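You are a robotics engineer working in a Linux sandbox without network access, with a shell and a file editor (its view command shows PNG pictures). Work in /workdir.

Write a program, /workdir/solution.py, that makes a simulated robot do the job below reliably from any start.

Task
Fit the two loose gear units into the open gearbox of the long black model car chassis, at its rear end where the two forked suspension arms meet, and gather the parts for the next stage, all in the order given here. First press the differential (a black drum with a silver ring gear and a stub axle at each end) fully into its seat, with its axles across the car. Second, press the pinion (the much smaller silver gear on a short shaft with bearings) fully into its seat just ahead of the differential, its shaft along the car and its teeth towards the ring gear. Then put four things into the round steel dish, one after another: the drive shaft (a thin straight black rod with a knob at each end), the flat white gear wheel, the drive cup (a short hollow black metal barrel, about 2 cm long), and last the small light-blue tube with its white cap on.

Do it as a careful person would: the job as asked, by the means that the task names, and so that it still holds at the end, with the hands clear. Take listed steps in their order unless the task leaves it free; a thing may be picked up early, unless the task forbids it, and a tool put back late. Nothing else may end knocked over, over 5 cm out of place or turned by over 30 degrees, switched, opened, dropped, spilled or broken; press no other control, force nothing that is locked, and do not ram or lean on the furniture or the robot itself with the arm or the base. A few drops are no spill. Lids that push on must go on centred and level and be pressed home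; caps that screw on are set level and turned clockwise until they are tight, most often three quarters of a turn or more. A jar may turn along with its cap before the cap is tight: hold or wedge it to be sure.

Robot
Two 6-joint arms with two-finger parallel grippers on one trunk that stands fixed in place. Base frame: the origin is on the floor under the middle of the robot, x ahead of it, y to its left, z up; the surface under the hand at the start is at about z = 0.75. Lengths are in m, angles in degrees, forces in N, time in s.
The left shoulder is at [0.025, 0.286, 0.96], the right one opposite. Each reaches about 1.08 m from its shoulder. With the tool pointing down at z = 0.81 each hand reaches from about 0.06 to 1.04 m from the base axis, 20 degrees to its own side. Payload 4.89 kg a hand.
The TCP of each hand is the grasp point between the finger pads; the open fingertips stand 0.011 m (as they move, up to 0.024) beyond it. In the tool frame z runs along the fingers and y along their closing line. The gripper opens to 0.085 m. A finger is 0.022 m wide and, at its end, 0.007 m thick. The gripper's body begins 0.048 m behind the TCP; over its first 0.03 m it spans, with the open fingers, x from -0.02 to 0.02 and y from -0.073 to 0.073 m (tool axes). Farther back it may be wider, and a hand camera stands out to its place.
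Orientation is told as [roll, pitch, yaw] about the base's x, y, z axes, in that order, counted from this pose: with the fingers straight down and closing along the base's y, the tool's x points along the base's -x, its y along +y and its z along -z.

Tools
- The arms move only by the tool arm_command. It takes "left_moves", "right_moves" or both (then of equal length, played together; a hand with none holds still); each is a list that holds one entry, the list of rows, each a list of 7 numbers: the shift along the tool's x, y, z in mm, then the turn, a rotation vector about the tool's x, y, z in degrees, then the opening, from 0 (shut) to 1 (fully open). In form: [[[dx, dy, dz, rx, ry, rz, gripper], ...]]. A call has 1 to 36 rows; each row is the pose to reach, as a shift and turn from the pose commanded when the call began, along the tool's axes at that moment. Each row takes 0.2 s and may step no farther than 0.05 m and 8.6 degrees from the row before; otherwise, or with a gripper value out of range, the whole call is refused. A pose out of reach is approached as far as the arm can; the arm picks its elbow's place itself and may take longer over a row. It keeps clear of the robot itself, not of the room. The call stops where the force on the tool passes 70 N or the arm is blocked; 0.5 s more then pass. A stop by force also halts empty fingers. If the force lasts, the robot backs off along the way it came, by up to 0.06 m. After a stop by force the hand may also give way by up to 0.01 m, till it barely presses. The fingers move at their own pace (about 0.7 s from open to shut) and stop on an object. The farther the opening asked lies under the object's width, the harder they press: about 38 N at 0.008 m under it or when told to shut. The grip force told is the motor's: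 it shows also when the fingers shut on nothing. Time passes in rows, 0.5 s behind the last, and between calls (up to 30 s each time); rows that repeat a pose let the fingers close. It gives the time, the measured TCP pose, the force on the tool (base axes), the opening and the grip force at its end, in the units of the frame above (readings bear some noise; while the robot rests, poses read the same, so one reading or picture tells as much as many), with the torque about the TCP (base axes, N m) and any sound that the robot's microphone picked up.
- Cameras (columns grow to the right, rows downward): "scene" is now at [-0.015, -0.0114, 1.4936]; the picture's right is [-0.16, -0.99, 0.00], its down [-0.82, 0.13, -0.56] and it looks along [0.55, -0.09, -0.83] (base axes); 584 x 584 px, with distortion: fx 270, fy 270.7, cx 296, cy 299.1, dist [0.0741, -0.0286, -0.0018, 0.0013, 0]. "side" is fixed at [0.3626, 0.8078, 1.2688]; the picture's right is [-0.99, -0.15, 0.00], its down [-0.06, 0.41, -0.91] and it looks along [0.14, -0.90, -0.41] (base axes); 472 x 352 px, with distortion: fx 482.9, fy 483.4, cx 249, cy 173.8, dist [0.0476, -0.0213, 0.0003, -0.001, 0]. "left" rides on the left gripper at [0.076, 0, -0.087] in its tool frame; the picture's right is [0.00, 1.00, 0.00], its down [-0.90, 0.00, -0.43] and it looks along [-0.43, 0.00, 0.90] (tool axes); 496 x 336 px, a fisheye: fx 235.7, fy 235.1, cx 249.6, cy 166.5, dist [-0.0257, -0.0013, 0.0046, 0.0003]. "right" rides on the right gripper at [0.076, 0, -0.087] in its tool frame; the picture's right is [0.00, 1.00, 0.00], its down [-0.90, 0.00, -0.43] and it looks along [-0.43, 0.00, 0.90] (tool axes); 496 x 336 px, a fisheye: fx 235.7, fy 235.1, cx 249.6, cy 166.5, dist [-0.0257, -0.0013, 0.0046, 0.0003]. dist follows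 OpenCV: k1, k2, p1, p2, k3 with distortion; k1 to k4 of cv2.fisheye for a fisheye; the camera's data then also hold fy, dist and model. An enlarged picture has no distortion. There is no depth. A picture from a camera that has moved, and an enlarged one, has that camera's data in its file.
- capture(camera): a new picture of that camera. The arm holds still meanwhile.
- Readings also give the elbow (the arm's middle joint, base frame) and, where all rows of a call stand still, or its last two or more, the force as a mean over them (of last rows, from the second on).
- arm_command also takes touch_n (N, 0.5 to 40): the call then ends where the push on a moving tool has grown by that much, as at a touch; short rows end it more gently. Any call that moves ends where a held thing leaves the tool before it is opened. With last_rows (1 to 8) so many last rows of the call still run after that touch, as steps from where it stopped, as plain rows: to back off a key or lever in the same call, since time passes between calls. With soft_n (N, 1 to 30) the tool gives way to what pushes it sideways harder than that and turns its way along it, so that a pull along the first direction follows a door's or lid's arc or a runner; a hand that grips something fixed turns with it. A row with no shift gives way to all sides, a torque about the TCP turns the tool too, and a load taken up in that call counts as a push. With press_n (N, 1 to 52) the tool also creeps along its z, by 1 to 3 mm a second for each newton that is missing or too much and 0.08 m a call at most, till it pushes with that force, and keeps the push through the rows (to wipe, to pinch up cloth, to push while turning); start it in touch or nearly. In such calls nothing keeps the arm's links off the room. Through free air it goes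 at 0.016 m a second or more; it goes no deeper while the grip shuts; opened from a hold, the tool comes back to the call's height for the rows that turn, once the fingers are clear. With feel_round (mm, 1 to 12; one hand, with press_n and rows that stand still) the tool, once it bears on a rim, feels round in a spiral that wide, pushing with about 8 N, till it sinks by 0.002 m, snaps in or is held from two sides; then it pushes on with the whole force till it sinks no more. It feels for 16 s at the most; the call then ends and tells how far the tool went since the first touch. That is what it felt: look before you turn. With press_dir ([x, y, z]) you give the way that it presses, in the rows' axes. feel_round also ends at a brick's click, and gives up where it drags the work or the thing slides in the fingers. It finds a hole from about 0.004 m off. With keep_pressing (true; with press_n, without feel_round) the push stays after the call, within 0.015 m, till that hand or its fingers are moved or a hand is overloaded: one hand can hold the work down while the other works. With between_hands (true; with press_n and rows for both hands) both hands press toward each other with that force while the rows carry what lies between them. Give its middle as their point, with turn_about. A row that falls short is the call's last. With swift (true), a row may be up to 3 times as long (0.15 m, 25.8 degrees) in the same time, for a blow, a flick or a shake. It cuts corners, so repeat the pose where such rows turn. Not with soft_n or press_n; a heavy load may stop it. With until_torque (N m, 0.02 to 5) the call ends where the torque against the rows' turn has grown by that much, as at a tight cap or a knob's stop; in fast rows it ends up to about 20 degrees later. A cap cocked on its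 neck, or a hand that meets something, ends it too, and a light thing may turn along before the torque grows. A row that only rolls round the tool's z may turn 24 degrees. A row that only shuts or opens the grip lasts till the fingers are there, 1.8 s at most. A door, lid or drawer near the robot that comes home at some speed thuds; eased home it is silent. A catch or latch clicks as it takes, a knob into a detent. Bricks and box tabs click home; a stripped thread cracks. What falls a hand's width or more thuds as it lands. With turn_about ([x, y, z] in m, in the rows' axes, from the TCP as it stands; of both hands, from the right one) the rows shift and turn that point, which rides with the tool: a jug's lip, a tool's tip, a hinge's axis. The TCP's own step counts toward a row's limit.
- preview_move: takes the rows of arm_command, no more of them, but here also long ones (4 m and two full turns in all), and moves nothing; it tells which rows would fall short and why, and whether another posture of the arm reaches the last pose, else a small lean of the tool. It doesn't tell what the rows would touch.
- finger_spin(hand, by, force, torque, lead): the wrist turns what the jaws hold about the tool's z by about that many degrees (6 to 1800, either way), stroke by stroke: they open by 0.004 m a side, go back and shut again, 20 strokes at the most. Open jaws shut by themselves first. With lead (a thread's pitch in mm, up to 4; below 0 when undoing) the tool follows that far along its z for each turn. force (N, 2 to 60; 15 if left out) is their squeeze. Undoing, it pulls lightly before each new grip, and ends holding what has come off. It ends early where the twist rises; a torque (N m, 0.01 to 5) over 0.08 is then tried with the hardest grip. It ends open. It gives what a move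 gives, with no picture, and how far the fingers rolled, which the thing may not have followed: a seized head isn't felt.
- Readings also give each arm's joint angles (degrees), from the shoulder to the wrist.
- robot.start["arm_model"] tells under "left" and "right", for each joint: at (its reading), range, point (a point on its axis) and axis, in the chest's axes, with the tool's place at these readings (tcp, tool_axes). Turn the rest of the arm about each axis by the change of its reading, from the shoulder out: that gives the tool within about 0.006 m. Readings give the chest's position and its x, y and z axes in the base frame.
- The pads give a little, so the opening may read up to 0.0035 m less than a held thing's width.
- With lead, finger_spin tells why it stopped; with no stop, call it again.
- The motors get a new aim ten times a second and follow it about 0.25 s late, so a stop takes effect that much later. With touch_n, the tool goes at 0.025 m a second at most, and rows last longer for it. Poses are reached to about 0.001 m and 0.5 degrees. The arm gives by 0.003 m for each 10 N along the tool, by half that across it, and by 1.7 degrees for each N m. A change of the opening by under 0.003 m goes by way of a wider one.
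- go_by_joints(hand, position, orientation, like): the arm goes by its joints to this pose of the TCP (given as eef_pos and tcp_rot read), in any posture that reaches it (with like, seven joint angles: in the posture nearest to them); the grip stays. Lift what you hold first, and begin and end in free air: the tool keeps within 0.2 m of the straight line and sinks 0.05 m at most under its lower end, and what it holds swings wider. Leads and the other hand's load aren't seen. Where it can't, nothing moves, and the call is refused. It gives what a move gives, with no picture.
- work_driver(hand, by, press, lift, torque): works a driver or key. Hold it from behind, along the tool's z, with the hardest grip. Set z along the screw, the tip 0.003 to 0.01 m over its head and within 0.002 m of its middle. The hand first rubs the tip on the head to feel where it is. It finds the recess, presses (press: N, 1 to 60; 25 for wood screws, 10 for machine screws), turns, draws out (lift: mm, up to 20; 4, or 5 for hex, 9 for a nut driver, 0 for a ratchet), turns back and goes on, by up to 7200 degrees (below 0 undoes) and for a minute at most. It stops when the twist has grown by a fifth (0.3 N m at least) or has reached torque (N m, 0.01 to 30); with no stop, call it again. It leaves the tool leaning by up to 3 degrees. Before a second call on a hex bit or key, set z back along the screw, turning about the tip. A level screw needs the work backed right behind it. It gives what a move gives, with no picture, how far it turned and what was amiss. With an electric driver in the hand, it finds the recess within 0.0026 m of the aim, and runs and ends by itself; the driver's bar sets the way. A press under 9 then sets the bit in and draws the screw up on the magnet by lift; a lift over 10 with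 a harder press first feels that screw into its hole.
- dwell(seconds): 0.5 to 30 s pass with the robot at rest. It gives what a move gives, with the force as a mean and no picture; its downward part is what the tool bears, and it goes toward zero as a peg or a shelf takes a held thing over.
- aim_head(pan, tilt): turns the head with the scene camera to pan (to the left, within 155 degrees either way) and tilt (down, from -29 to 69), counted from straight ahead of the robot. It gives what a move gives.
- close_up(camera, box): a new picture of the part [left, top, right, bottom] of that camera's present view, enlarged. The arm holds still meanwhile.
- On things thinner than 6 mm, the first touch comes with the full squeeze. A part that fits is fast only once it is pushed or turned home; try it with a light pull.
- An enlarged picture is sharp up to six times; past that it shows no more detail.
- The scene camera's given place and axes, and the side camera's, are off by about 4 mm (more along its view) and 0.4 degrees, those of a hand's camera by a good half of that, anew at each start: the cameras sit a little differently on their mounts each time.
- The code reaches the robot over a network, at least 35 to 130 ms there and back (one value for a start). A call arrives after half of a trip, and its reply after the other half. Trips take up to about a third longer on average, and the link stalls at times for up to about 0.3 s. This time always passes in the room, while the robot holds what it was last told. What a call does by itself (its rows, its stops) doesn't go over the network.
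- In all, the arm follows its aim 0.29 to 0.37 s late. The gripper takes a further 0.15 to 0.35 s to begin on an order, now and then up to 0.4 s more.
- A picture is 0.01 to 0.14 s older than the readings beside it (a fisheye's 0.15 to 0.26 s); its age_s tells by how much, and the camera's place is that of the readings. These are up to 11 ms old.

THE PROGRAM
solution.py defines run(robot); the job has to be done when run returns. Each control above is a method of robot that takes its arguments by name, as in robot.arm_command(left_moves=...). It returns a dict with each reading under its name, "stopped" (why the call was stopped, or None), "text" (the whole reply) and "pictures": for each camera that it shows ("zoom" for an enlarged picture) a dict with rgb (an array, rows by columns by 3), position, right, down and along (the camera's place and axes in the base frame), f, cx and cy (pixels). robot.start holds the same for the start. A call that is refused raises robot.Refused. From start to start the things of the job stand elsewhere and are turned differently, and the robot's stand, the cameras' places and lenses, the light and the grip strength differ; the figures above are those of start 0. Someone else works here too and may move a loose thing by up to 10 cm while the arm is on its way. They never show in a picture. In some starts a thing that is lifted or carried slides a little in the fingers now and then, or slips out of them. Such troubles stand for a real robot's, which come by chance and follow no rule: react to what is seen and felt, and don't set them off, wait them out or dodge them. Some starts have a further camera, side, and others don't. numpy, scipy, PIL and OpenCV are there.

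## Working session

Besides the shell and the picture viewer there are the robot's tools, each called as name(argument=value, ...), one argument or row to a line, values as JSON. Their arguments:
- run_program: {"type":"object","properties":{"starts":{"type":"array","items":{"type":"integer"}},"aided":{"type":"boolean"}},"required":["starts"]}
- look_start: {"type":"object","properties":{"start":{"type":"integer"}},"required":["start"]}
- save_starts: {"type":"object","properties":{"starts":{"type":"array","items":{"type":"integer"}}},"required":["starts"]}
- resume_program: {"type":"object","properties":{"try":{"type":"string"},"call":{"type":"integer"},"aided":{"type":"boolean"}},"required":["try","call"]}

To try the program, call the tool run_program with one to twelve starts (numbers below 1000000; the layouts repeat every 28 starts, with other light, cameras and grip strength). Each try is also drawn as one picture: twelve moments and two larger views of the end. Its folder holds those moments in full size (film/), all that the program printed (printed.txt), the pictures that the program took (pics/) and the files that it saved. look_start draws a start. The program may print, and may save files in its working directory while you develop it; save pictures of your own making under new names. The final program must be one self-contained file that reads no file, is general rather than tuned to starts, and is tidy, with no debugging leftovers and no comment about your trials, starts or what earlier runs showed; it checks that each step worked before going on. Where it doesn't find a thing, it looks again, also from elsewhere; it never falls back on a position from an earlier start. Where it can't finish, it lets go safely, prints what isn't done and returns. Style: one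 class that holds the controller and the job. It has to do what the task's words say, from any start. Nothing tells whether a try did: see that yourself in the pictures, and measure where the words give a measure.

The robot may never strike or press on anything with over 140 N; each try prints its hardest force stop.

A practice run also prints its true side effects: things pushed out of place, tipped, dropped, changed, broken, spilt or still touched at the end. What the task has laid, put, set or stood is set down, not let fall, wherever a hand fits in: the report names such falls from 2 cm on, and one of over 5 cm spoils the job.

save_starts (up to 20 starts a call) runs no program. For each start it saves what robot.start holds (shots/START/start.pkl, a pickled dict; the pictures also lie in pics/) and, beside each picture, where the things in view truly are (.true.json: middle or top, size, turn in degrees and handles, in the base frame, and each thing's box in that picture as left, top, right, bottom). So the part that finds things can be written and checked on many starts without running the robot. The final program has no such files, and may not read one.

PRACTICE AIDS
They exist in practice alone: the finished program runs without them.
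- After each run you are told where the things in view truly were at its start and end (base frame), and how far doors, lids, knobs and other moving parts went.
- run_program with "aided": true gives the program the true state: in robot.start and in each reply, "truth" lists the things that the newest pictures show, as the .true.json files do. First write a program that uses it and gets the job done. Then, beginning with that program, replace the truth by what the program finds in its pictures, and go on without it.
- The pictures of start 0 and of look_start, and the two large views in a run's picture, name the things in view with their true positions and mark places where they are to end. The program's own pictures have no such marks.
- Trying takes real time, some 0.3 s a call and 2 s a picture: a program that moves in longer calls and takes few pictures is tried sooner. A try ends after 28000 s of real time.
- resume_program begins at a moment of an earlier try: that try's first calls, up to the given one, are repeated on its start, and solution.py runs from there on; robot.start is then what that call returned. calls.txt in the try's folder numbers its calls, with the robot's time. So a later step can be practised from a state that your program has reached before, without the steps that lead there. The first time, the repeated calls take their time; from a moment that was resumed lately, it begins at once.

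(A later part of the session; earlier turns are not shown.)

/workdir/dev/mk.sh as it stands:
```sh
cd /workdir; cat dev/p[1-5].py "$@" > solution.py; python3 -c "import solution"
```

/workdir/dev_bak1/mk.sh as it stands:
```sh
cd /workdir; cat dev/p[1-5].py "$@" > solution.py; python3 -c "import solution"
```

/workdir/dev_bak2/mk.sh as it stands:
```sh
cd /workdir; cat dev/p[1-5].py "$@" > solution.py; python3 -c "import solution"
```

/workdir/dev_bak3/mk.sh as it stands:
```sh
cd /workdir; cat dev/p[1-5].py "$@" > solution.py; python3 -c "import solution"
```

run_program(
  starts=[209,106,205,82,200,202],
  aided=true,
)

```text
start 209: the program ran to its end; ended at 431 s after 217 calls; force stops 0; side effects: none; picture: runs/062_start209/film.png
truly, at the start (base frame, m): model car chassis middle [0.843, -0.171, 0.766], turned -179.0 degrees; drive shaft middle [0.452, -0.233, 0.753], turned -59.0 degrees; steel parts dish middle [0.411, 0.002, 0.76], turned 46.0 degrees; spur gear middle [0.283, -0.225, 0.752], turned -130.0 degrees; drive cup middle [0.754, 0.132, 0.756], turned 47.0 degrees; thread lock tube middle [0.679, 0.238, 0.756], turned 39.0 degrees; model rear wing middle [0.69, -0.4, 0.781], turned -6.0 degrees; white cap middle [0.66, 0.261, 0.758], turned 39.0 degrees; nine volt battery middle [0.669, -0.529, 0.778], turned -90.0 degrees; wheel nut middle [0.515, -0.465, 0.78], turned -70.0 degrees; small screwdriver middle [0.585, 0.314, 0.758], turned 7.0 degrees; tester knob middle [0.62, -0.545, 0.782], turned to 45.0 degrees (shut 0.0, open 135.0); tester switch middle [0.59, -0.54, 0.78], slid to 0.0 (shut 0.0, open 0.01); cocktail stick middle [0.723, 0.242, 0.751], turned -18.0 degrees; hub carrier middle [0.518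, -0.464, 0.766], turned -70.0 degrees; wheel nut middle [0.515, -0.51, 0.78], turned -120.0 degrees
truly, at the end (base frame, m): model car chassis middle [0.843, -0.172, 0.766], turned -179.0 degrees; drive shaft middle [0.452, -0.233, 0.753], turned -59.0 degrees; steel parts dish middle [0.411, 0.002, 0.76], turned 46.0 degrees; spur gear middle [0.283, -0.225, 0.752], turned -130.0 degrees; drive cup middle [0.754, 0.132, 0.756], turned 47.0 degrees; thread lock tube middle [0.679, 0.238, 0.756], turned 39.0 degrees; wheel nut middle [0.515, -0.51, 0.78], turned -120.0 degrees; parts scale tare button middle [0.529, 0.545, 0.769], slid to -0.0 (shut 0.0, open 0.002); model shock absorber middle [0.516, -0.565, 0.757], turned -90.0 degrees; model shock absorber middle [0.516, -0.6, 0.757], turned -90.0 degrees; hub carrier middle [0.517, -0.512, 0.766], turned -120.0 degrees; shock absorber rod middle [0.542, -0.565, 0.757], slid to -0.0 (shut 0.0, open 0.011); hub carrier middle [0.518, -0.464, 0.766], turned -70.0 degrees; tester switch middle [0.59, -0.54, 0.78], slid to 0.0 (shut 0.0, open 0.01); tester knob middle [0.62, -0.545, 0.782], turned to 45.0 degrees (shut 0.0, open 135.0); instruction sheet middle [0.335, 0.7, 0.75], its own corners [[0.223, 0.763, 0.75], [0.238, 0.615, 0.75], [0.447, 0.637, 0.75], [0.432, 0.784, 0.75]], 100% lying open
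truly, parts that move: tester knob turns from 0 (shut) to 135 (open) degrees: 45 at the start, 45 to 45 on the way, 45 at the end; tester switch slides from 0 (shut) to 10 (open) mm: 0 at the start, 0 to 0 on the way, 0 at the end; parts scale tare button slides from 0 (shut) to 2 (open) mm: -0 at the start, -0 to -0 on the way, -0 at the end; shock absorber rod slides from 0 (shut) to 11 (open) mm: -0 at the start, -0 to -0 on the way, -0 at the end; right suspension arm turns from 0 (shut) to 22 (open) degrees: -0 at the start, -0 to -0 on the way, -0 at the end; left suspension arm turns from 0 (shut) to 22 (open) degrees: -0 at the start, -0 to -0 on the way, -0 at the end; crown gear turns from 0 (shut) to 360 (open) degrees: -0 at the start, -0.9 to -0 on the way, -0.3 at the end; pinion shaft turns from 0 (shut) to 360 (open) degrees: -0 at the start, -299.8 to 1.7 on the way, -299.8 at the end

start 106: the program ran to its end; ended at 439 s after 230 calls; force stops 0; side effects: none; picture: runs/062_start106/film.png
truly, at the start (base frame, m): model car chassis middle [0.943, -0.171, 0.766], turned -179.0 degrees; drive shaft middle [0.47, -0.136, 0.753], turned -34.0 degrees; steel parts dish middle [0.525, -0.004, 0.76], turned -160.0 degrees; spur gear middle [0.45, -0.262, 0.752], turned 117.0 degrees; drive cup middle [0.854, 0.132, 0.756], turned 47.0 degrees; thread lock tube middle [0.779, 0.238, 0.756], turned 39.0 degrees; small screwdriver middle [0.685, 0.314, 0.758], turned 7.0 degrees; white cap middle [0.76, 0.261, 0.758], turned 39.0 degrees; 3 mm silver hex key middle [0.662, 0.359, 0.751], turned -10.0 degrees; art brush middle [0.715, 0.43, 0.755], turned 2.0 degrees; art brush middle [0.7, 0.458, 0.755], turned -1.0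 degrees; grease pot lid middle [0.85, 0.47, 0.779], turned -80.0 degrees; grease pot middle [0.85, 0.47, 0.765], turned -80.0 degrees; parts scale tare button middle [0.629, 0.545, 0.769], slid to -0.0 (shut 0.0, open 0.002); steel washer middle [0.552, -0.013, 0.755], turned -160.0 degrees; 2 mm black hex key middle [0.75, 0.075, 0.751], turned -102.0 degrees
truly, at the end (base frame, m): model car chassis middle [0.941, -0.171, 0.766], turned -179.0 degrees; drive shaft middle [0.47, -0.136, 0.753], turned -34.0 degrees; steel parts dish middle [0.525, -0.004, 0.76], turned -160.0 degrees; spur gear middle [0.45, -0.262, 0.752], turned 117.0 degrees; drive cup middle [0.854, 0.132, 0.756], turned 47.0 degrees; thread lock tube middle [0.779, 0.238, 0.756], turned 39.0 degrees; instruction sheet middle [0.435, 0.7, 0.75], its own corners [[0.323, 0.763, 0.75], [0.338, 0.615, 0.75], [0.547, 0.637, 0.75], [0.532, 0.784, 0.75]], 100% lying open; parts scale tare button middle [0.629, 0.545, 0.769], slid to -0.0 (shut 0.0, open 0.002); model shock absorber middle [0.616, -0.565, 0.757], turned -90.0 degrees; hub carrier middle [0.617, -0.512, 0.766], turned -120.0 degrees; model shock absorber middle [0.616, -0.6, 0.757], turned -90.0 degrees; hub carrier middle [0.618, -0.464, 0.766], turned -70.0 degrees; tester knob middle [0.72, -0.545, 0.782], turned to 45.0 degrees (shut 0.0, open 135.0); narrow model wheel middle [0.625, -0.785, 0.771], turned -40.0 degrees; parts scale middle [0.715, 0.6, 0.759], turned -90.0 degrees; servo tester middle [0.731, -0.545, 0.763], turned -90.0 degrees
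truly, parts that move: parts scale tare button slides from 0 (shut) to 2 (open) mm: -0 at the start, -0 to -0 on the way, -0 at the end; crown gear turns from 0 (shut) to 360 (open) degrees: -0 at the start, -74.2 to -0 on the way, -74.2 at the end; shock absorber rod slides from 0 (shut) to 11 (open) mm: -0 at the start, -0 to -0 on the way, -0 at the end; tester knob turns from 0 (shut) to 135 (open) degrees: 45 at the start, 45 to 45 on the way, 45 at the end; left suspension arm turns from 0 (shut) to 22 (open) degrees: -0 at the start, -0 to -0 on the way, -0 at the end; right suspension arm turns from 0 (shut) to 22 (open) degrees: -0 at the start, -0 to -0 on the way, -0 at the end; pinion shaft turns from 0 (shut) to 360 (open) degrees: -0 at the start, -0 to 0.3 on the way, 0.3 at the end

start 205: the program ran to its end; ended at 436 s after 225 calls; force stops 0; side effects: none; picture: runs/062_start205/film.png
truly, at the start (base frame, m): model car chassis middle [0.893, -0.271, 0.766], turned -179.0 degrees; drive shaft middle [0.494, -0.22, 0.753], turned -174.0 degrees; steel parts dish middle [0.499, -0.025, 0.76], turned -102.0 degrees; spur gear middle [0.42, -0.237, 0.752], turned -84.0 degrees; drive cup middle [0.804, 0.032, 0.756], turned 47.0 degrees; thread lock tube middle [0.729, 0.138, 0.756], turned 39.0 degrees; small screwdriver middle [0.635, 0.214, 0.758], turned 7.0 degrees; 3 mm silver hex key middle [0.612, 0.259, 0.751], turned -10.0 degrees; model rear wing middle [0.74, -0.5, 0.781], turned -6.0 degrees; gearbox cover middle [0.738, -0.282, 0.761], turned 176.0 degrees; hub carrier middle [0.568, -0.564, 0.766], turned -70.0 degrees; crown gear middle [0.617, -0.15, 0.765], turned to -0.0 degrees (shut 0.0, open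 360.0); art brush middle [0.665, 0.33, 0.755], turned 2.0 degrees; hub carrier middle [0.567, -0.612, 0.766], turned -120.0 degrees; tester switch middle [0.64, -0.64, 0.78], slid to 0.0 (shut 0.0, open 0.01); art brush middle [0.65, 0.358, 0.755], turned -1.0 degrees
truly, at the end (base frame, m): model car chassis middle [0.891, -0.271, 0.766], turned -179.0 degrees; drive shaft middle [0.494, -0.22, 0.753], turned -174.0 degrees; steel parts dish middle [0.499, -0.025, 0.76], turned -102.0 degrees; spur gear middle [0.42, -0.237, 0.752], turned -84.0 degrees; drive cup middle [0.804, 0.032, 0.756], turned 47.0 degrees; thread lock tube middle [0.729, 0.138, 0.756], turned 39.0 degrees; instruction sheet middle [0.385, 0.6, 0.75], its own corners [[0.273, 0.663, 0.75], [0.288, 0.515, 0.75], [0.497, 0.537, 0.75], [0.482, 0.684, 0.75]], 100% lying open; hub carrier middle [0.568, -0.564, 0.766], turned -70.0 degrees; hub carrier middle [0.567, -0.612, 0.766], turned -120.0 degrees; model shock absorber middle [0.566, -0.665, 0.757], turned -90.0 degrees; parts scale tare button middle [0.579, 0.445, 0.769], slid to -0.0 (shut 0.0, open 0.002); shock absorber rod middle [0.592, -0.665, 0.757], slid to -0.0 (shut 0.0, open 0.011); model shock absorber middle [0.566, -0.7, 0.757], turned -90.0 degrees; tester switch middle [0.64, -0.64, 0.78], slid to 0.0 (shut 0.0, open 0.01); shock absorber rod middle [0.592, -0.7, 0.757], slid to -0.0 (shut 0.0, open 0.011); tester knob middle [0.67, -0.645, 0.782], turned to 45.0 degrees (shut 0.0, open 135.0)
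truly, parts that move: crown gear turns from 0 (shut) to 360 (open) degrees: -0 at the start, -127.1 to 1.7 on the way, -122.7 at the end; tester switch slides from 0 (shut) to 10 (open) mm: 0 at the start, 0 to 0 on the way, 0 at the end; parts scale tare button slides from 0 (shut) to 2 (open) mm: -0 at the start, -0 to -0 on the way, -0 at the end; shock absorber rod slides from 0 (shut) to 11 (open) mm: -0 at the start, -0 to -0 on the way, -0 at the end; tester knob turns from 0 (shut) to 135 (open) degrees: 45 at the start, 45 to 45 on the way, 45 at the end; left suspension arm turns from 0 (shut) to 22 (open) degrees: -0 at the start, -0 to -0 on the way, -0 at the end; right suspension arm turns from 0 (shut) to 22 (open) degrees: -0 at the start, -0 to -0 on the way, -0 at the end; pinion shaft turns from 0 (shut) to 360 (open) degrees: -0 at the start, -0.1 to -0 on the way, -0 at the end

start 82: the program ran to its end; ended at 423 s after 221 calls; force stops 0; side effects: none; picture: runs/062_start82/film.png
truly, at the start (base frame, m): model car chassis middle [0.877, -0.193, 0.766], turned 176.0 degrees; drive shaft middle [0.45, -0.093, 0.753], turned 38.0 degrees; steel parts dish middle [0.392, 0.071, 0.76], turned 148.0 degrees; spur gear middle [0.334, -0.147, 0.752], turned -157.0 degrees; drive cup middle [0.754, 0.132, 0.756], turned 47.0 degrees; thread lock tube middle [0.679, 0.238, 0.756], turned 39.0 degrees; small screwdriver middle [0.585, 0.314, 0.758], turned 7.0 degrees; white cap middle [0.66, 0.261, 0.758], turned 39.0 degrees; model rear wing middle [0.69, -0.4, 0.781], turned -6.0 degrees; 3 mm silver hex key middle [0.562, 0.359, 0.751], turned -10.0 degrees; art brush middle [0.615, 0.43, 0.755], turned 2.0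 degrees; cocktail stick middle [0.723, 0.242, 0.751], turned -18.0 degrees; gearbox cover middle [0.688, -0.182, 0.761], turned 176.0 degrees; art brush middle [0.6, 0.458, 0.755], turned -1.0 degrees; nine volt battery middle [0.669, -0.529, 0.778], turned -90.0 degrees; 2 mm black hex key middle [0.65, 0.075, 0.751], turned -102.0 degrees
truly, at the end (base frame, m): model car chassis middle [0.877, -0.193, 0.766], turned 177.0 degrees; drive shaft middle [0.45, -0.093, 0.753], turned 38.0 degrees; steel parts dish middle [0.392, 0.071, 0.76], turned 148.0 degrees; spur gear middle [0.334, -0.147, 0.752], turned -157.0 degrees; drive cup middle [0.754, 0.132, 0.756], turned 47.0 degrees; thread lock tube middle [0.679, 0.238, 0.756], turned 39.0 degrees; parts scale tare button middle [0.529, 0.545, 0.769], slid to -0.0 (shut 0.0, open 0.002); model shock absorber middle [0.516, -0.565, 0.757], turned -90.0 degrees; hub carrier middle [0.517, -0.512, 0.766], turned -120.0 degrees; model shock absorber middle [0.516, -0.6, 0.757], turned -90.0 degrees; shock absorber rod middle [0.542, -0.565, 0.757], slid to -0.0 (shut 0.0, open 0.011); shock absorber rod middle [0.542, -0.6, 0.757], slid to -0.0 (shut 0.0, open 0.011); hub carrier middle [0.518, -0.464, 0.766], turned -70.0 degrees; tester knob middle [0.62, -0.545, 0.782], turned to 45.0 degrees (shut 0.0, open 135.0); instruction sheet middle [0.335, 0.7, 0.75], its own corners [[0.223, 0.763, 0.75], [0.238, 0.615, 0.75], [0.447, 0.637, 0.75], [0.432, 0.784, 0.75]], 100% lying open; parts scale middle [0.615, 0.6, 0.759], turned -90.0 degrees
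truly, parts that move: parts scale tare button slides from 0 (shut) to 2 (open) mm: -0 at the start, -0 to -0 on the way, -0 at the end; tester knob turns from 0 (shut) to 135 (open) degrees: 45 at the start, 45 to 45 on the way, 45 at the end; shock absorber rod slides from 0 (shut) to 11 (open) mm: -0 at the start, -0 to -0 on the way, -0 at the end; tester switch slides from 0 (shut) to 10 (open) mm: 0 at the start, 0 to 0 on the way, 0 at the end; right suspension arm turns from 0 (shut) to 22 (open) degrees: -0 at the start, -0 to -0 on the way, -0 at the end; left suspension arm turns from 0 (shut) to 22 (open) degrees: -0 at the start, -0 to -0 on the way, -0 at the end; crown gear turns from 0 (shut) to 360 (open) degrees: -0 at the start, -2.7 to 0.3 on the way, -1.1 at the end; pinion shaft turns from 0 (shut) to 360 (open) degrees: -0 at the start, -329.4 to 0.1 on the way, -329.4 at the end

start 200: the program ran to its end; ended at 398 s after 210 calls; force stops 0; side effects: none; picture: runs/062_start200/film.png
truly, at the start (base frame, m): model car chassis middle [0.843, -0.171, 0.766], turned -179.0 degrees; drive shaft middle [0.426, -0.194, 0.753], turned -95.0 degrees; steel parts dish middle [0.412, 0.085, 0.76], turned -140.0 degrees; spur gear middle [0.367, -0.22, 0.752], turned -103.0 degrees; drive cup middle [0.754, 0.132, 0.756], turned 47.0 degrees; thread lock tube middle [0.679, 0.238, 0.756], turned 39.0 degrees; grease pot lid middle [0.75, 0.47, 0.779], turned -80.0 degrees; white cap middle [0.66, 0.261, 0.758], turned 39.0 degrees; art brush middle [0.615, 0.43, 0.755], turned 2.0 degrees; grease pot middle [0.75, 0.47, 0.765], turned -80.0 degrees; small screwdriver middle [0.585, 0.314, 0.758], turned 7.0 degrees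; art brush middle [0.6, 0.458, 0.755], turned -1.0 degrees; 3 mm silver hex key middle [0.562, 0.359, 0.751], turned -10.0 degrees; gearbox cover middle [0.688, -0.182, 0.761], turned 176.0 degrees; blue cap middle [0.93, 0.42, 0.848], turned -75.0 degrees; crown gear middle [0.567, -0.05, 0.765], turned to -0.0 degrees (shut 0.0, open 360.0)
truly, at the end (base frame, m): model car chassis middle [0.843, -0.171, 0.766], turned -179.0 degrees; drive shaft middle [0.426, -0.194, 0.753], turned -95.0 degrees; steel parts dish middle [0.412, 0.085, 0.76], turned -140.0 degrees; spur gear middle [0.367, -0.22, 0.752], turned -103.0 degrees; drive cup middle [0.754, 0.132, 0.756], turned 47.0 degrees; thread lock tube middle [0.679, 0.238, 0.756], turned 39.0 degrees; parts scale tare button middle [0.529, 0.545, 0.769], slid to -0.0 (shut 0.0, open 0.002); model shock absorber middle [0.516, -0.565, 0.757], turned -90.0 degrees; model shock absorber middle [0.516, -0.6, 0.757], turned -90.0 degrees; hub carrier middle [0.517, -0.512, 0.766], turned -120.0 degrees; shock absorber rod middle [0.542, -0.565, 0.757], slid to -0.0 (shut 0.0, open 0.011); hub carrier middle [0.518, -0.464, 0.766], turned -70.0 degrees; tester knob middle [0.62, -0.545, 0.782], turned to 45.0 degrees (shut 0.0, open 135.0); instruction sheet middle [0.335, 0.7, 0.75], its own corners [[0.223, 0.763, 0.75], [0.238, 0.615, 0.75], [0.447, 0.637, 0.75], [0.432, 0.784, 0.75]], 100% lying open; parts scale middle [0.615, 0.6, 0.759], turned -90.0 degrees; servo tester middle [0.631, -0.545, 0.763], turned -90.0 degrees
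truly, parts that move: crown gear turns from 0 (shut) to 360 (open) degrees: -0 at the start, -126 to -0 on the way, -126 at the end; parts scale tare button slides from 0 (shut) to 2 (open) mm: -0 at the start, -0 to -0 on the way, -0 at the end; shock absorber rod slides from 0 (shut) to 11 (open) mm: -0 at the start, -0 to -0 on the way, -0 at the end; tester switch slides from 0 (shut) to 10 (open) mm: 0 at the start, 0 to 0 on the way, 0 at the end; tester knob turns from 0 (shut) to 135 (open) degrees: 45 at the start, 45 to 45 on the way, 45 at the end; right suspension arm turns from 0 (shut) to 22 (open) degrees: -0 at the start, -0 to -0 on the way, -0 at the end; left suspension arm turns from 0 (shut) to 22 (open) degrees: -0 at the start, -0 to -0 on the way, -0 at the end; pinion shaft turns from 0 (shut) to 360 (open) degrees: -0 at the start, -0 to -0 on the way, -0 at the end

start 202: the program ran to its end; ended at 302 s after 172 calls; force stops 0; side effects: none; picture: runs/062_start202/film.png
truly, at the start (base frame, m): model car chassis middle [0.893, -0.221, 0.766], turned -179.0 degrees; drive shaft middle [0.495, -0.163, 0.753], turned -35.0 degrees; steel parts dish middle [0.494, 0.062, 0.76], turned -158.0 degrees; spur gear middle [0.424, -0.192, 0.752], turned 164.0 degrees; drive cup middle [0.804, 0.082, 0.756], turned 47.0 degrees; thread lock tube middle [0.729, 0.188, 0.756], turned 39.0 degrees; white cap middle [0.71, 0.211, 0.758], turned 39.0 degrees; small screwdriver middle [0.635, 0.264, 0.758], turned 7.0 degrees; 3 mm silver hex key middle [0.612, 0.309, 0.751], turned -10.0 degrees; 2 mm black hex key middle [0.7, 0.025, 0.751], turned -102.0 degrees; steel washer middle [0.517, 0.075, 0.755], turned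 -118.0 degrees; model rear wing middle [0.74, -0.45, 0.781], turned -6.0 degrees; art brush middle [0.665, 0.38, 0.755], turned 2.0 degrees; gearbox cover middle [0.738, -0.232, 0.761], turned 176.0 degrees; steel washer middle [0.521, 0.054, 0.755], turned -158.0 degrees; pinion shaft middle [0.6, 0.001, 0.756], turned to -0.0 degrees (shut 0.0, open 360.0)
truly, at the end (base frame, m): model car chassis middle [0.893, -0.221, 0.766], turned -179.0 degrees; drive shaft middle [0.495, -0.163, 0.753], turned -35.0 degrees; steel parts dish middle [0.494, 0.062, 0.76], turned -158.0 degrees; spur gear middle [0.424, -0.192, 0.752], turned 164.0 degrees; drive cup middle [0.804, 0.082, 0.756], turned 47.0 degrees; thread lock tube middle [0.729, 0.188, 0.756], turned 39.0 degrees; instruction sheet middle [0.385, 0.65, 0.75], its own corners [[0.273, 0.713, 0.75], [0.288, 0.565, 0.75], [0.497, 0.587, 0.75], [0.482, 0.734, 0.75]], 100% lying open; hub carrier middle [0.567, -0.562, 0.766], turned -120.0 degrees; parts scale tare button middle [0.579, 0.495, 0.769], slid to -0.0 (shut 0.0, open 0.002); hub carrier middle [0.568, -0.514, 0.766], turned -70.0 degrees; model shock absorber middle [0.566, -0.615, 0.757], turned -90.0 degrees; model shock absorber middle [0.566, -0.65, 0.757], turned -90.0 degrees; tester knob middle [0.67, -0.595, 0.782], turned to 45.0 degrees (shut 0.0, open 135.0); parts scale middle [0.665, 0.55, 0.759], turned -90.0 degrees; servo tester middle [0.681, -0.595, 0.763], turned -90.0 degrees; nine volt battery middle [0.719, -0.579, 0.778], turned -90.0 degrees
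truly, parts that move: pinion shaft turns from 0 (shut) to 360 (open) degrees: -0 at the start, -0 to 0.2 on the way, 0.2 at the end; parts scale tare button slides from 0 (shut) to 2 (open) mm: -0 at the start, -0 to -0 on the way, -0 at the end; crown gear turns from 0 (shut) to 360 (open) degrees: -0 at the start, -18.8 to -0 on the way, -18.8 at the end; shock absorber rod slides from 0 (shut) to 11 (open) mm: -0 at the start, -0 to -0 on the way, -0 at the end; tester knob turns from 0 (shut) to 135 (open) degrees: 45 at the start, 45 to 45 on the way, 45 at the end; left suspension arm turns from 0 (shut) to 22 (open) degrees: -0 at the start, -0 to -0 on the way, -0 at the end; right suspension arm turns from 0 (shut) to 22 (open) degrees: -0 at the start, -0 to -0 on the way, -0 at the end
```

```bash
cd /workdir && cp final_033.py solution.py; for d in runs/062_start*; do echo "== $d"; grep -E "EXC|work_home|heard.*snap" $d/log.txt | grep -v injected | sed -E 's/  */ /g; s/ ! .*snap.*/ SNAP/' | cut -c1-60 | tr '\n' ';'; echo; cat $d/printed.txt; done
```

```text
== runs/062_start106
 218.6 EXC the differential hasn't snapped in; 234.7 work_home differential -0.000899867672757293 left; 280.0 SNAP; 430.5 SNAP;
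== runs/062_start200
 191.4 EXC the differential hasn't snapped in; 206.4 work_home differential -1.0967870060718532e-05 left; 245.6 SNAP; 390.6 SNAP;
== runs/062_start202
 151.1 SNAP; 294.6 SNAP;
== runs/062_start205
 191.5 EXC the differential hasn't snapped in; 206.9 work_home differential 0.00020541542843788285 right; 271.4 SNAP; 427.8 SNAP;
== runs/062_start209
 185.8 SNAP; 320.3 EXC the pinion hasn't snapped in; 356.0 work_home pinion -0.0009294086339528655 left; 409.9 SNAP;
== runs/062_start82
 161.4 SNAP; 314.4 EXC the pinion hasn't snapped in; 333.0 work_home pinion -0.0005471832037735498 right; 402.4 SNAP;
```

```bash
cd /workdir && sh dev/mk.sh && cp solution.py final_063.py && diff final_033.py solution.py; md5sum solution.py; cp dev/p[1-5].py dev_bak4/
```

```text
383c383
< STUBS = {"differential": hold_at(-26, 10, 2, -5, 5), "pinion": hold_at(-11, 5.7, 2, -6.5, 6)}
---
> STUBS = {"differential": hold_at(-26, 10, 3, -5, 5), "pinion": hold_at(-11, 5.7, 3, -6.5, 6)}
f09b1cab82b20134eb6712b2f51d5661  solution.py
```

run_program(
  starts=[280,281,282,283,294,295,297,299,301,302,304,307],
)

```text
start 280: the program ran to its end; ended at 433 s after 212 calls; force stops 0; side effects: none; picture: runs/063_start280/film.png
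truly, at the start (base frame, m): model car chassis middle [0.893, -0.221, 0.766], turned -179.0 degrees; drive shaft middle [0.475, -0.185, 0.753], turned -40.0 degrees; steel parts dish middle [0.486, -0.037, 0.76], turned 52.0 degrees; spur gear middle [0.379, -0.231, 0.752], turned 68.0 degrees; drive cup middle [0.804, 0.082, 0.756], turned 47.0 degrees; thread lock tube middle [0.729, 0.188, 0.756], turned 39.0 degrees; small screwdriver middle [0.635, 0.264, 0.758], turned 7.0 degrees; white cap middle [0.71, 0.211, 0.758], turned 39.0 degrees; pinion shaft middle [0.6, 0.001, 0.756], turned to -0.0 degrees (shut 0.0, open 360.0); pinion in its bearings middle [0.6, 0.0, 0.756], turned 180.0 degrees; 3 mm silver hex key middle [0.612, 0.309, 0.751], turned -10.0 degrees; 2 mm black hex key middle [0.7, 0.025, 0.751], turned -102.0 degrees; gearbox cover middle [0.738, -0.232, 0.761], turned 176.0 degrees; crown gear middle [0.617, -0.1, 0.765], turned to -0.0 degrees (shut 0.0, open 360.0); differential middle [0.614, -0.1, 0.764], turned 180.0 degrees; steel washer middle [0.458, -0.044, 0.755], turned 52.0 degrees
truly, at the end (base frame, m): model car chassis middle [0.893, -0.221, 0.766], turned -179.0 degrees; drive shaft middle [0.486, -0.046, 0.758], turned 3.0 degrees; steel parts dish middle [0.486, -0.037, 0.76], turned 52.0 degrees; spur gear middle [0.486, -0.014, 0.756], turned 148.0 degrees; drive cup middle [0.485, -0.065, 0.76], turned 0.0 degrees; thread lock tube middle [0.484, -0.035, 0.76], turned -93.0 degrees; instruction sheet middle [0.385, 0.65, 0.75], its own corners [[0.273, 0.713, 0.75], [0.288, 0.565, 0.75], [0.497, 0.587, 0.75], [0.482, 0.734, 0.75]], 100% lying open; hub carrier middle [0.567, -0.562, 0.766], turned -120.0 degrees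; hub carrier middle [0.568, -0.514, 0.766], turned -70.0 degrees; parts scale tare button middle [0.579, 0.495, 0.769], slid to -0.0 (shut 0.0, open 0.002); model shock absorber middle [0.566, -0.615, 0.757], turned -90.0 degrees; model shock absorber middle [0.566, -0.65, 0.757], turned -90.0 degrees; shock absorber rod middle [0.592, -0.615, 0.757], slid to -0.0 (shut 0.0, open 0.011); shock absorber rod middle [0.592, -0.65, 0.757], slid to -0.0 (shut 0.0, open 0.011); tester switch middle [0.64, -0.59, 0.78], slid to 0.0 (shut 0.0, open 0.01); tester knob middle [0.67, -0.595, 0.782], turned to 45.0 degrees (shut 0.0, open 135.0)
truly, parts that move: pinion shaft turns from 0 (shut) to 360 (open) degrees: -0 at the start, -0 to -0 on the way, -0 at the end; crown gear turns from 0 (shut) to 360 (open) degrees: -0 at the start, -0.4 to 0.3 on the way, -0.2 at the end; parts scale tare button slides from 0 (shut) to 2 (open) mm: -0 at the start, -0 to -0 on the way, -0 at the end; shock absorber rod slides from 0 (shut) to 11 (open) mm: -0 at the start, -0 to -0 on the way, -0 at the end; tester switch slides from 0 (shut) to 10 (open) mm: 0 at the start, 0 to 0 on the way, 0 at the end; tester knob turns from 0 (shut) to 135 (open) degrees: 45 at the start, 45 to 45 on the way, 45 at the end; left suspension arm turns from 0 (shut) to 22 (open) degrees: -0 at the start, -0 to -0 on the way, -0 at the end; right suspension arm turns from 0 (shut) to 22 (open) degrees: -0 at the start, -0 to -0 on the way, -0 at the end

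start 281: the program ran to its end; ended at 405 s after 202 calls; force stops 0; side effects: none; picture: runs/063_start281/film.png
truly, at the start (base frame, m): model car chassis middle [0.893, -0.221, 0.766], turned -179.0 degrees; drive shaft middle [0.472, -0.268, 0.753], turned -33.0 degrees; steel parts dish middle [0.376, -0.036, 0.76], turned 151.0 degrees; spur gear middle [0.331, -0.192, 0.752], turned 63.0 degrees; drive cup middle [0.804, 0.082, 0.756], turned 47.0 degrees; thread lock tube middle [0.729, 0.188, 0.756], turned 39.0 degrees; model rear wing middle [0.74, -0.45, 0.781], turned -6.0 degrees; gearbox cover middle [0.738, -0.232, 0.761], turned 176.0 degrees; wheel nut middle [0.565, -0.515, 0.78], turned -70.0 degrees; small screwdriver middle [0.635, 0.264, 0.758], turned 7.0 degrees; nine volt battery middle [0.719, -0.579, 0.778], turned -90.0 degrees; hub carrier middle [0.568, -0.514, 0.766], turned -70.0 degrees; 3 mm silver hex key middle [0.612, 0.309, 0.751], turned -10.0 degrees; tester knob middle [0.67, -0.595, 0.782], turned to 45.0 degrees (shut 0.0, open 135.0); wheel nut middle [0.565, -0.56, 0.78], turned -120.0 degrees; tester switch middle [0.64, -0.59, 0.78], slid to 0.0 (shut 0.0, open 0.01)
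truly, at the end (base frame, m): model car chassis middle [0.893, -0.221, 0.766], turned -179.0 degrees; drive shaft middle [0.377, -0.045, 0.758], turned 1.0 degrees; steel parts dish middle [0.376, -0.036, 0.76], turned 151.0 degrees; spur gear middle [0.376, -0.012, 0.756], turned 132.0 degrees; drive cup middle [0.376, -0.064, 0.76], turned 0.0 degrees; thread lock tube middle [0.375, -0.032, 0.76], turned -91.0 degrees; instruction sheet middle [0.385, 0.65, 0.75], its own corners [[0.273, 0.713, 0.75], [0.288, 0.565, 0.75], [0.497, 0.587, 0.75], [0.482, 0.734, 0.75]], 100% lying open; hub carrier middle [0.567, -0.562, 0.766], turned -120.0 degrees; parts scale tare button middle [0.579, 0.495, 0.769], slid to -0.0 (shut 0.0, open 0.002); hub carrier middle [0.568, -0.514, 0.766], turned -70.0 degrees; model shock absorber middle [0.566, -0.615, 0.757], turned -90.0 degrees; model shock absorber middle [0.566, -0.65, 0.757], turned -90.0 degrees; shock absorber rod middle [0.592, -0.615, 0.757], slid to -0.0 (shut 0.0, open 0.011); shock absorber rod middle [0.592, -0.65, 0.757], slid to -0.0 (shut 0.0, open 0.011); tester switch middle [0.64, -0.59, 0.78], slid to 0.0 (shut 0.0, open 0.01); tester knob middle [0.67, -0.595, 0.782], turned to 45.0 degrees (shut 0.0, open 135.0)
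truly, parts that move: tester knob turns from 0 (shut) to 135 (open) degrees: 45 at the start, 45 to 45 on the way, 45 at the end; tester switch slides from 0 (shut) to 10 (open) mm: 0 at the start, 0 to 0 on the way, 0 at the end; parts scale tare button slides from 0 (shut) to 2 (open) mm: -0 at the start, -0 to -0 on the way, -0 at the end; shock absorber rod slides from 0 (shut) to 11 (open) mm: -0 at the start, -0 to -0 on the way, -0 at the end; right suspension arm turns from 0 (shut) to 22 (open) degrees: -0 at the start, -0 to -0 on the way, -0 at the end; left suspension arm turns from 0 (shut) to 22 (open) degrees: -0 at the start, -0 to -0 on the way, -0 at the end; crown gear turns from 0 (shut) to 360 (open) degrees: -0 at the start, -0 to 1.4 on the way, 0.6 at the end; pinion shaft turns from 0 (shut) to 360 (open) degrees: -0 at the start, -0 to -0 on the way, 0 at the end

start 282: the program ran to its end; ended at 588 s after 286 calls; force stops 0; side effects: none; picture: runs/063_start282/film.png
truly, at the start (base frame, m): model car chassis middle [0.843, -0.171, 0.766], turned -179.0 degrees; drive shaft middle [0.42, -0.168, 0.753], turned -69.0 degrees; steel parts dish middle [0.405, 0.006, 0.76], turned -167.0 degrees; spur gear middle [0.37, -0.245, 0.752], turned -170.0 degrees; drive cup middle [0.754, 0.132, 0.756], turned 47.0 degrees; thread lock tube middle [0.679, 0.238, 0.756], turned 39.0 degrees; white cap middle [0.66, 0.261, 0.758], turned 39.0 degrees; small screwdriver middle [0.585, 0.314, 0.758], turned 7.0 degrees; cocktail stick middle [0.723, 0.242, 0.751], turned -18.0 degrees; gearbox cover middle [0.688, -0.182, 0.761], turned 176.0 degrees; model rear wing middle [0.69, -0.4, 0.781], turned -6.0 degrees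; 3 mm silver hex key middle [0.562, 0.359, 0.751], turned -10.0 degrees; 2 mm black hex key middle [0.65, 0.075, 0.751], turned -102.0 degrees; art brush middle [0.615, 0.43, 0.755], turned 2.0 degrees; pinion shaft middle [0.55, 0.051, 0.756], turned to -0.0 degrees (shut 0.0, open 360.0); pinion in its bearings middle [0.55, 0.05, 0.756], turned 180.0 degrees
truly, at the end (base frame, m): model car chassis middle [0.841, -0.17, 0.766], turned -180.0 degrees; drive shaft middle [0.406, -0.003, 0.758], turned 0.0 degrees; steel parts dish middle [0.405, 0.006, 0.76], turned -167.0 degrees; spur gear middle [0.405, 0.03, 0.756], turned -93.0 degrees; drive cup middle [0.404, -0.018, 0.76], turned 0.0 degrees; thread lock tube middle [0.402, 0.009, 0.76], turned -91.0 degrees; parts scale tare button middle [0.529, 0.545, 0.769], slid to -0.0 (shut 0.0, open 0.002); model shock absorber middle [0.516, -0.565, 0.757], turned -90.0 degrees; hub carrier middle [0.517, -0.512, 0.766], turned -120.0 degrees; model shock absorber middle [0.516, -0.6, 0.757], turned -90.0 degrees; shock absorber rod middle [0.542, -0.565, 0.757], slid to -0.0 (shut 0.0, open 0.011); shock absorber rod middle [0.542, -0.6, 0.757], slid to -0.0 (shut 0.0, open 0.011); hub carrier middle [0.518, -0.464, 0.766], turned -70.0 degrees; instruction sheet middle [0.335, 0.7, 0.75], its own corners [[0.223, 0.763, 0.75], [0.238, 0.615, 0.75], [0.447, 0.637, 0.75], [0.432, 0.784, 0.75]], 100% lying open; tester knob middle [0.62, -0.545, 0.782], turned to 45.0 degrees (shut 0.0, open 135.0); parts scale middle [0.615, 0.6, 0.759], turned -90.0 degrees
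truly, parts that move: pinion shaft turns from 0 (shut) to 360 (open) degrees: -0 at the start, -0 to -0 on the way, -0 at the end; parts scale tare button slides from 0 (shut) to 2 (open) mm: -0 at the start, -0 to -0 on the way, -0 at the end; crown gear turns from 0 (shut) to 360 (open) degrees: -0 at the start, -84.3 to 8.3 on the way, -82.6 at the end; shock absorber rod slides from 0 (shut) to 11 (open) mm: -0 at the start, -0 to -0 on the way, -0 at the end; tester switch slides from 0 (shut) to 10 (open) mm: 0 at the start, 0 to 0 on the way, 0 at the end; right suspension arm turns from 0 (shut) to 22 (open) degrees: -0 at the start, -0 to -0 on the way, -0 at the end; left suspension arm turns from 0 (shut) to 22 (open) degrees: -0 at the start, -0 to -0 on the way, -0 at the end; grub screw turns from 0 (shut) to 400 (open) degrees: -0 at the start, -0 to -0 on the way, 0 at the end
Trying again: stopped in row 1 (left hand): the held thing left the tool; the commanded pose is now the measured one
Trying again: the differential hasn't snapped in

start 283: the program ran to its end; ended at 440 s after 232 calls; force stops 0; side effects: none; picture: runs/063_start283/film.png
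truly, at the start (base frame, m): model car chassis middle [0.893, -0.221, 0.766], turned -179.0 degrees; drive shaft middle [0.518, -0.308, 0.753], turned 30.0 degrees; steel parts dish middle [0.437, -0.084, 0.76], turned 90.0 degrees; spur gear middle [0.344, -0.269, 0.752], turned -37.0 degrees; drive cup middle [0.804, 0.082, 0.756], turned 47.0 degrees; thread lock tube middle [0.729, 0.188, 0.756], turned 39.0 degrees; wheel nut middle [0.565, -0.515, 0.78], turned -70.0 degrees; small screwdriver middle [0.635, 0.264, 0.758], turned 7.0 degrees; model rear wing middle [0.74, -0.45, 0.781], turned -6.0 degrees; white cap middle [0.71, 0.211, 0.758], turned 39.0 degrees; wheel nut middle [0.565, -0.56, 0.78], turned -120.0 degrees; hub carrier middle [0.568, -0.514, 0.766], turned -70.0 degrees; 3 mm silver hex key middle [0.612, 0.309, 0.751], turned -10.0 degrees; tester switch middle [0.64, -0.59, 0.78], slid to 0.0 (shut 0.0, open 0.01); tester knob middle [0.67, -0.595, 0.782], turned to 45.0 degrees (shut 0.0, open 135.0); hub carrier middle [0.567, -0.561, 0.766], turned -120.0 degrees
truly, at the end (base frame, m): model car chassis middle [0.893, -0.221, 0.766], turned -179.0 degrees; drive shaft middle [0.437, -0.094, 0.757], turned 0.0 degrees; steel parts dish middle [0.437, -0.084, 0.76], turned 89.0 degrees; spur gear middle [0.419, -0.109, 0.758], turned 7.0 degrees; drive cup middle [0.44, -0.116, 0.761], turned 2.0 degrees; thread lock tube middle [0.437, -0.083, 0.76], turned -91.0 degrees; wheel nut middle [0.565, -0.56, 0.78], turned -120.0 degrees; wheel nut middle [0.565, -0.515, 0.78], turned -70.0 degrees; instruction sheet middle [0.385, 0.65, 0.75], its own corners [[0.273, 0.713, 0.75], [0.288, 0.565, 0.75], [0.497, 0.587, 0.75], [0.482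, 0.735, 0.75]], 100% lying open; hub carrier middle [0.567, -0.561, 0.766], turned -120.0 degrees; parts scale tare button middle [0.579, 0.495, 0.769], slid to -0.0 (shut 0.0, open 0.002); hub carrier middle [0.568, -0.514, 0.766], turned -70.0 degrees; model shock absorber middle [0.567, -0.615, 0.757], turned -90.0 degrees; model shock absorber middle [0.567, -0.65, 0.757], turned -90.0 degrees; shock absorber rod middle [0.592, -0.615, 0.757], slid to -0.0 (shut 0.0, open 0.011); shock absorber rod middle [0.592, -0.65, 0.757], slid to -0.0 (shut 0.0, open 0.011)
truly, parts that move: tester switch slides from 0 (shut) to 10 (open) mm: 0 at the start, 0 to 0 on the way, 0 at the end; tester knob turns from 0 (shut) to 135 (open) degrees: 45 at the start, 45 to 45 on the way, 45 at the end; parts scale tare button slides from 0 (shut) to 2 (open) mm: -0 at the start, -0 to -0 on the way, -0 at the end; shock absorber rod slides from 0 (shut) to 11 (open) mm: -0 at the start, -0 to -0 on the way, -0 at the end; left suspension arm turns from 0 (shut) to 22 (open) degrees: -0 at the start, -0 to -0 on the way, -0 at the end; right suspension arm turns from 0 (shut) to 22 (open) degrees: -0 at the start, -0 to -0 on the way, -0 at the end; crown gear turns from 0 (shut) to 360 (open) degrees: -0 at the start, -0 to 2.3 on the way, 1.1 at the end; pinion shaft turns from 0 (shut) to 360 (open) degrees: -0 at the start, -0 to 0.1 on the way, 0.1 at the end
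Trying again: stopped in row 15 (right hand): the held thing left the tool; the commanded pose is now the measured one

start 294: the program ran to its end; ended at 436 s after 240 calls; force stops 0; side effects: none; picture: runs/063_start294/film.png
truly, at the start (base frame, m): model car chassis middle [0.893, -0.221, 0.766], turned -179.0 degrees; drive shaft middle [0.423, -0.25, 0.753], turned 35.0 degrees; steel parts dish middle [0.396, -0.037, 0.76], turned -2.0 degrees; spur gear middle [0.346, -0.26, 0.752], turned 179.0 degrees; drive cup middle [0.804, 0.082, 0.756], turned 47.0 degrees; thread lock tube middle [0.729, 0.188, 0.756], turned 39.0 degrees; model rear wing middle [0.74, -0.45, 0.781], turned -6.0 degrees; wheel nut middle [0.565, -0.56, 0.78], turned -120.0 degrees; tester switch middle [0.64, -0.59, 0.78], slid to 0.0 (shut 0.0, open 0.01); tester knob middle [0.67, -0.595, 0.782], turned to 45.0 degrees (shut 0.0, open 135.0); nine volt battery middle [0.719, -0.579, 0.778], turned -90.0 degrees; hub carrier middle [0.568, -0.514, 0.766], turned -70.0 degrees; hub carrier middle [0.567, -0.562, 0.766], turned -120.0 degrees; servo tester middle [0.681, -0.595, 0.763], turned -90.0 degrees; small screwdriver middle [0.635, 0.264, 0.758], turned 7.0 degrees; shock absorber rod middle [0.592, -0.615, 0.757], slid to -0.0 (shut 0.0, open 0.011)
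truly, at the end (base frame, m): model car chassis middle [0.893, -0.221, 0.766], turned -179.0 degrees; drive shaft middle [0.396, -0.047, 0.757], turned 1.0 degrees; steel parts dish middle [0.396, -0.037, 0.76], turned -2.0 degrees; spur gear middle [0.396, -0.012, 0.756], turned -33.0 degrees; drive cup middle [0.395, -0.063, 0.76], turned 0.0 degrees; thread lock tube middle [0.394, -0.033, 0.76], turned -93.0 degrees; wheel nut middle [0.565, -0.56, 0.78], turned -120.0 degrees; instruction sheet middle [0.385, 0.65, 0.75], its own corners [[0.273, 0.713, 0.75], [0.288, 0.565, 0.75], [0.497, 0.587, 0.75], [0.482, 0.734, 0.75]], 100% lying open; hub carrier middle [0.567, -0.562, 0.766], turned -120.0 degrees; hub carrier middle [0.568, -0.514, 0.766], turned -70.0 degrees; parts scale tare button middle [0.579, 0.495, 0.769], slid to -0.0 (shut 0.0, open 0.002); model shock absorber middle [0.566, -0.615, 0.757], turned -90.0 degrees; model shock absorber middle [0.566, -0.65, 0.757], turned -90.0 degrees; shock absorber rod middle [0.592, -0.615, 0.757], slid to -0.0 (shut 0.0, open 0.011); shock absorber rod middle [0.592, -0.65, 0.757], slid to -0.0 (shut 0.0, open 0.011); tester switch middle [0.64, -0.59, 0.78], slid to 0.0 (shut 0.0, open 0.01)
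truly, parts that move: tester switch slides from 0 (shut) to 10 (open) mm: 0 at the start, 0 to 0 on the way, 0 at the end; tester knob turns from 0 (shut) to 135 (open) degrees: 45 at the start, 45 to 45 on the way, 45 at the end; shock absorber rod slides from 0 (shut) to 11 (open) mm: -0 at the start, -0 to -0 on the way, -0 at the end; parts scale tare button slides from 0 (shut) to 2 (open) mm: -0 at the start, -0 to -0 on the way, -0 at the end; left suspension arm turns from 0 (shut) to 22 (open) degrees: -0 at the start, -0 to -0 on the way, -0 at the end; right suspension arm turns from 0 (shut) to 22 (open) degrees: -0 at the start, -0 to -0 on the way, -0 at the end; crown gear turns from 0 (shut) to 360 (open) degrees: -0 at the start, -0.4 to 5.3 on the way, 5.3 at the end; pinion shaft turns from 0 (shut) to 360 (open) degrees: -0 at the start, -0 to -0 on the way, 0 at the end
Trying again: stopped in row 11 (right hand): the held thing left the tool; the commanded pose is now the measured one

start 295: the program ran to its end; ended at 431 s after 208 calls; force stops 0; side effects: none; picture: runs/063_start295/film.png
truly, at the start (base frame, m): model car chassis middle [0.843, -0.221, 0.766], turned -179.0 degrees; drive shaft middle [0.404, -0.205, 0.753], turned -171.0 degrees; steel parts dish middle [0.417, -0.04, 0.76], turned -68.0 degrees; spur gear middle [0.293, -0.27, 0.752], turned -162.0 degrees; drive cup middle [0.754, 0.082, 0.756], turned 47.0 degrees; thread lock tube middle [0.679, 0.188, 0.756], turned 39.0 degrees; white cap middle [0.66, 0.211, 0.758], turned 39.0 degrees; small screwdriver middle [0.585, 0.264, 0.758], turned 7.0 degrees; 3 mm silver hex key middle [0.562, 0.309, 0.751], turned -10.0 degrees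; art brush middle [0.615, 0.38, 0.755], turned 2.0 degrees; art brush middle [0.6, 0.408, 0.755], turned -1.0 degrees; grease pot lid middle [0.75, 0.42, 0.779], turned -80.0 degrees; 2 mm black hex key middle [0.65, 0.025, 0.751], turned -102.0 degrees; grease pot middle [0.75, 0.42, 0.765], turned -80.0 degrees; pinion shaft middle [0.55, 0.001, 0.756], turned to -0.0 degrees (shut 0.0, open 360.0); pinion in its bearings middle [0.55, 0.0, 0.756], turned -180.0 degrees
truly, at the end (base frame, m): model car chassis middle [0.843, -0.22, 0.766], turned -179.0 degrees; drive shaft middle [0.416, -0.049, 0.757], turned 180.0 degrees; steel parts dish middle [0.417, -0.04, 0.76], turned -68.0 degrees; spur gear middle [0.417, -0.016, 0.758], turned -98.0 degrees; drive cup middle [0.413, -0.066, 0.76], turned -92.0 degrees; thread lock tube middle [0.417, -0.037, 0.76], turned -97.0 degrees; hub carrier middle [0.517, -0.561, 0.766], turned -120.0 degrees; parts scale tare button middle [0.529, 0.495, 0.769], slid to -0.0 (shut 0.0, open 0.002); hub carrier middle [0.518, -0.514, 0.766], turned -70.0 degrees; model shock absorber middle [0.517, -0.615, 0.757], turned -90.0 degrees; instruction sheet middle [0.335, 0.65, 0.75], its own corners [[0.223, 0.713, 0.75], [0.238, 0.565, 0.75], [0.447, 0.587, 0.75], [0.432, 0.735, 0.75]], 100% lying open; shock absorber rod middle [0.542, -0.615, 0.757], slid to -0.0 (shut 0.0, open 0.011); model shock absorber middle [0.517, -0.65, 0.757], turned -90.0 degrees; shock absorber rod middle [0.542, -0.65, 0.757], slid to -0.0 (shut 0.0, open 0.011); tester knob middle [0.62, -0.595, 0.782], turned to 45.0 degrees (shut 0.0, open 135.0); parts scale middle [0.615, 0.55, 0.759], turned -90.0 degrees
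truly, parts that move: pinion shaft turns from 0 (shut) to 360 (open) degrees: -0 at the start, -0 to -0 on the way, 0 at the end; parts scale tare button slides from 0 (shut) to 2 (open) mm: -0 at the start, -0 to -0 on the way, -0 at the end; crown gear turns from 0 (shut) to 360 (open) degrees: -0 at the start, -0 to 0.9 on the way, 0.9 at the end; shock absorber rod slides from 0 (shut) to 11 (open) mm: -0 at the start, -0 to -0 on the way, -0 at the end; tester switch slides from 0 (shut) to 10 (open) mm: 0 at the start, 0 to 0 on the way, 0 at the end; tester knob turns from 0 (shut) to 135 (open) degrees: 45 at the start, 45 to 45 on the way, 45 at the end; right suspension arm turns from 0 (shut) to 22 (open) degrees: -0 at the start, -0 to -0 on the way, -0 at the end; left suspension arm turns from 0 (shut) to 22 (open) degrees: -0 at the start, -0 to -0 on the way, -0 at the end

start 297: the program ran to its end; ended at 433 s after 217 calls; force stops 0; side effects: none; picture: runs/063_start297/film.png
truly, at the start (base frame, m): model car chassis middle [0.893, -0.171, 0.766], turned -179.0 degrees; drive shaft middle [0.353, -0.113, 0.753], turned -12.0 degrees; steel parts dish middle [0.438, -0.009, 0.76], turned 53.0 degrees; spur gear middle [0.319, -0.188, 0.752], turned -152.0 degrees; drive cup middle [0.804, 0.132, 0.756], turned 47.0 degrees; thread lock tube middle [0.729, 0.238, 0.756], turned 39.0 degrees; small screwdriver middle [0.635, 0.314, 0.758], turned 7.0 degrees; gearbox cover middle [0.738, -0.182, 0.761], turned 176.0 degrees; model rear wing middle [0.74, -0.4, 0.781], turned -6.0 degrees; 3 mm silver hex key middle [0.612, 0.359, 0.751], turned -10.0 degrees; white cap middle [0.71, 0.261, 0.758], turned 39.0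 degrees; art brush middle [0.665, 0.43, 0.755], turned 2.0 degrees; crown gear middle [0.617, -0.05, 0.765], turned to -0.0 degrees (shut 0.0, open 360.0); differential middle [0.614, -0.05, 0.764], turned 180.0 degrees; art brush middle [0.65, 0.458, 0.755], turned -1.0 degrees; hub carrier middle [0.568, -0.464, 0.766], turned -70.0 degrees
truly, at the end (base frame, m): model car chassis middle [0.893, -0.171, 0.766], turned -179.0 degrees; drive shaft middle [0.436, -0.018, 0.758], turned 0.0 degrees; steel parts dish middle [0.438, -0.009, 0.76], turned 53.0 degrees; spur gear middle [0.439, 0.014, 0.756], turned -83.0 degrees; drive cup middle [0.438, -0.032, 0.76], turned 0.0 degrees; thread lock tube middle [0.437, -0.007, 0.76], turned -90.0 degrees; parts scale tare button middle [0.579, 0.545, 0.769], slid to -0.0 (shut 0.0, open 0.002); model shock absorber middle [0.566, -0.565, 0.757], turned -90.0 degrees; hub carrier middle [0.567, -0.512, 0.766], turned -120.0 degrees; model shock absorber middle [0.566, -0.6, 0.757], turned -90.0 degrees; instruction sheet middle [0.385, 0.7, 0.75], its own corners [[0.273, 0.763, 0.75], [0.288, 0.615, 0.75], [0.497, 0.637, 0.75], [0.482, 0.784, 0.75]], 100% lying open; hub carrier middle [0.568, -0.464, 0.766], turned -70.0 degrees; tester knob middle [0.67, -0.545, 0.782], turned to 45.0 degrees (shut 0.0, open 135.0); parts scale middle [0.665, 0.6, 0.759], turned -90.0 degrees; servo tester middle [0.681, -0.545, 0.763], turned -90.0 degrees; narrow model wheel middle [0.575, -0.785, 0.771], turned -40.0 degrees
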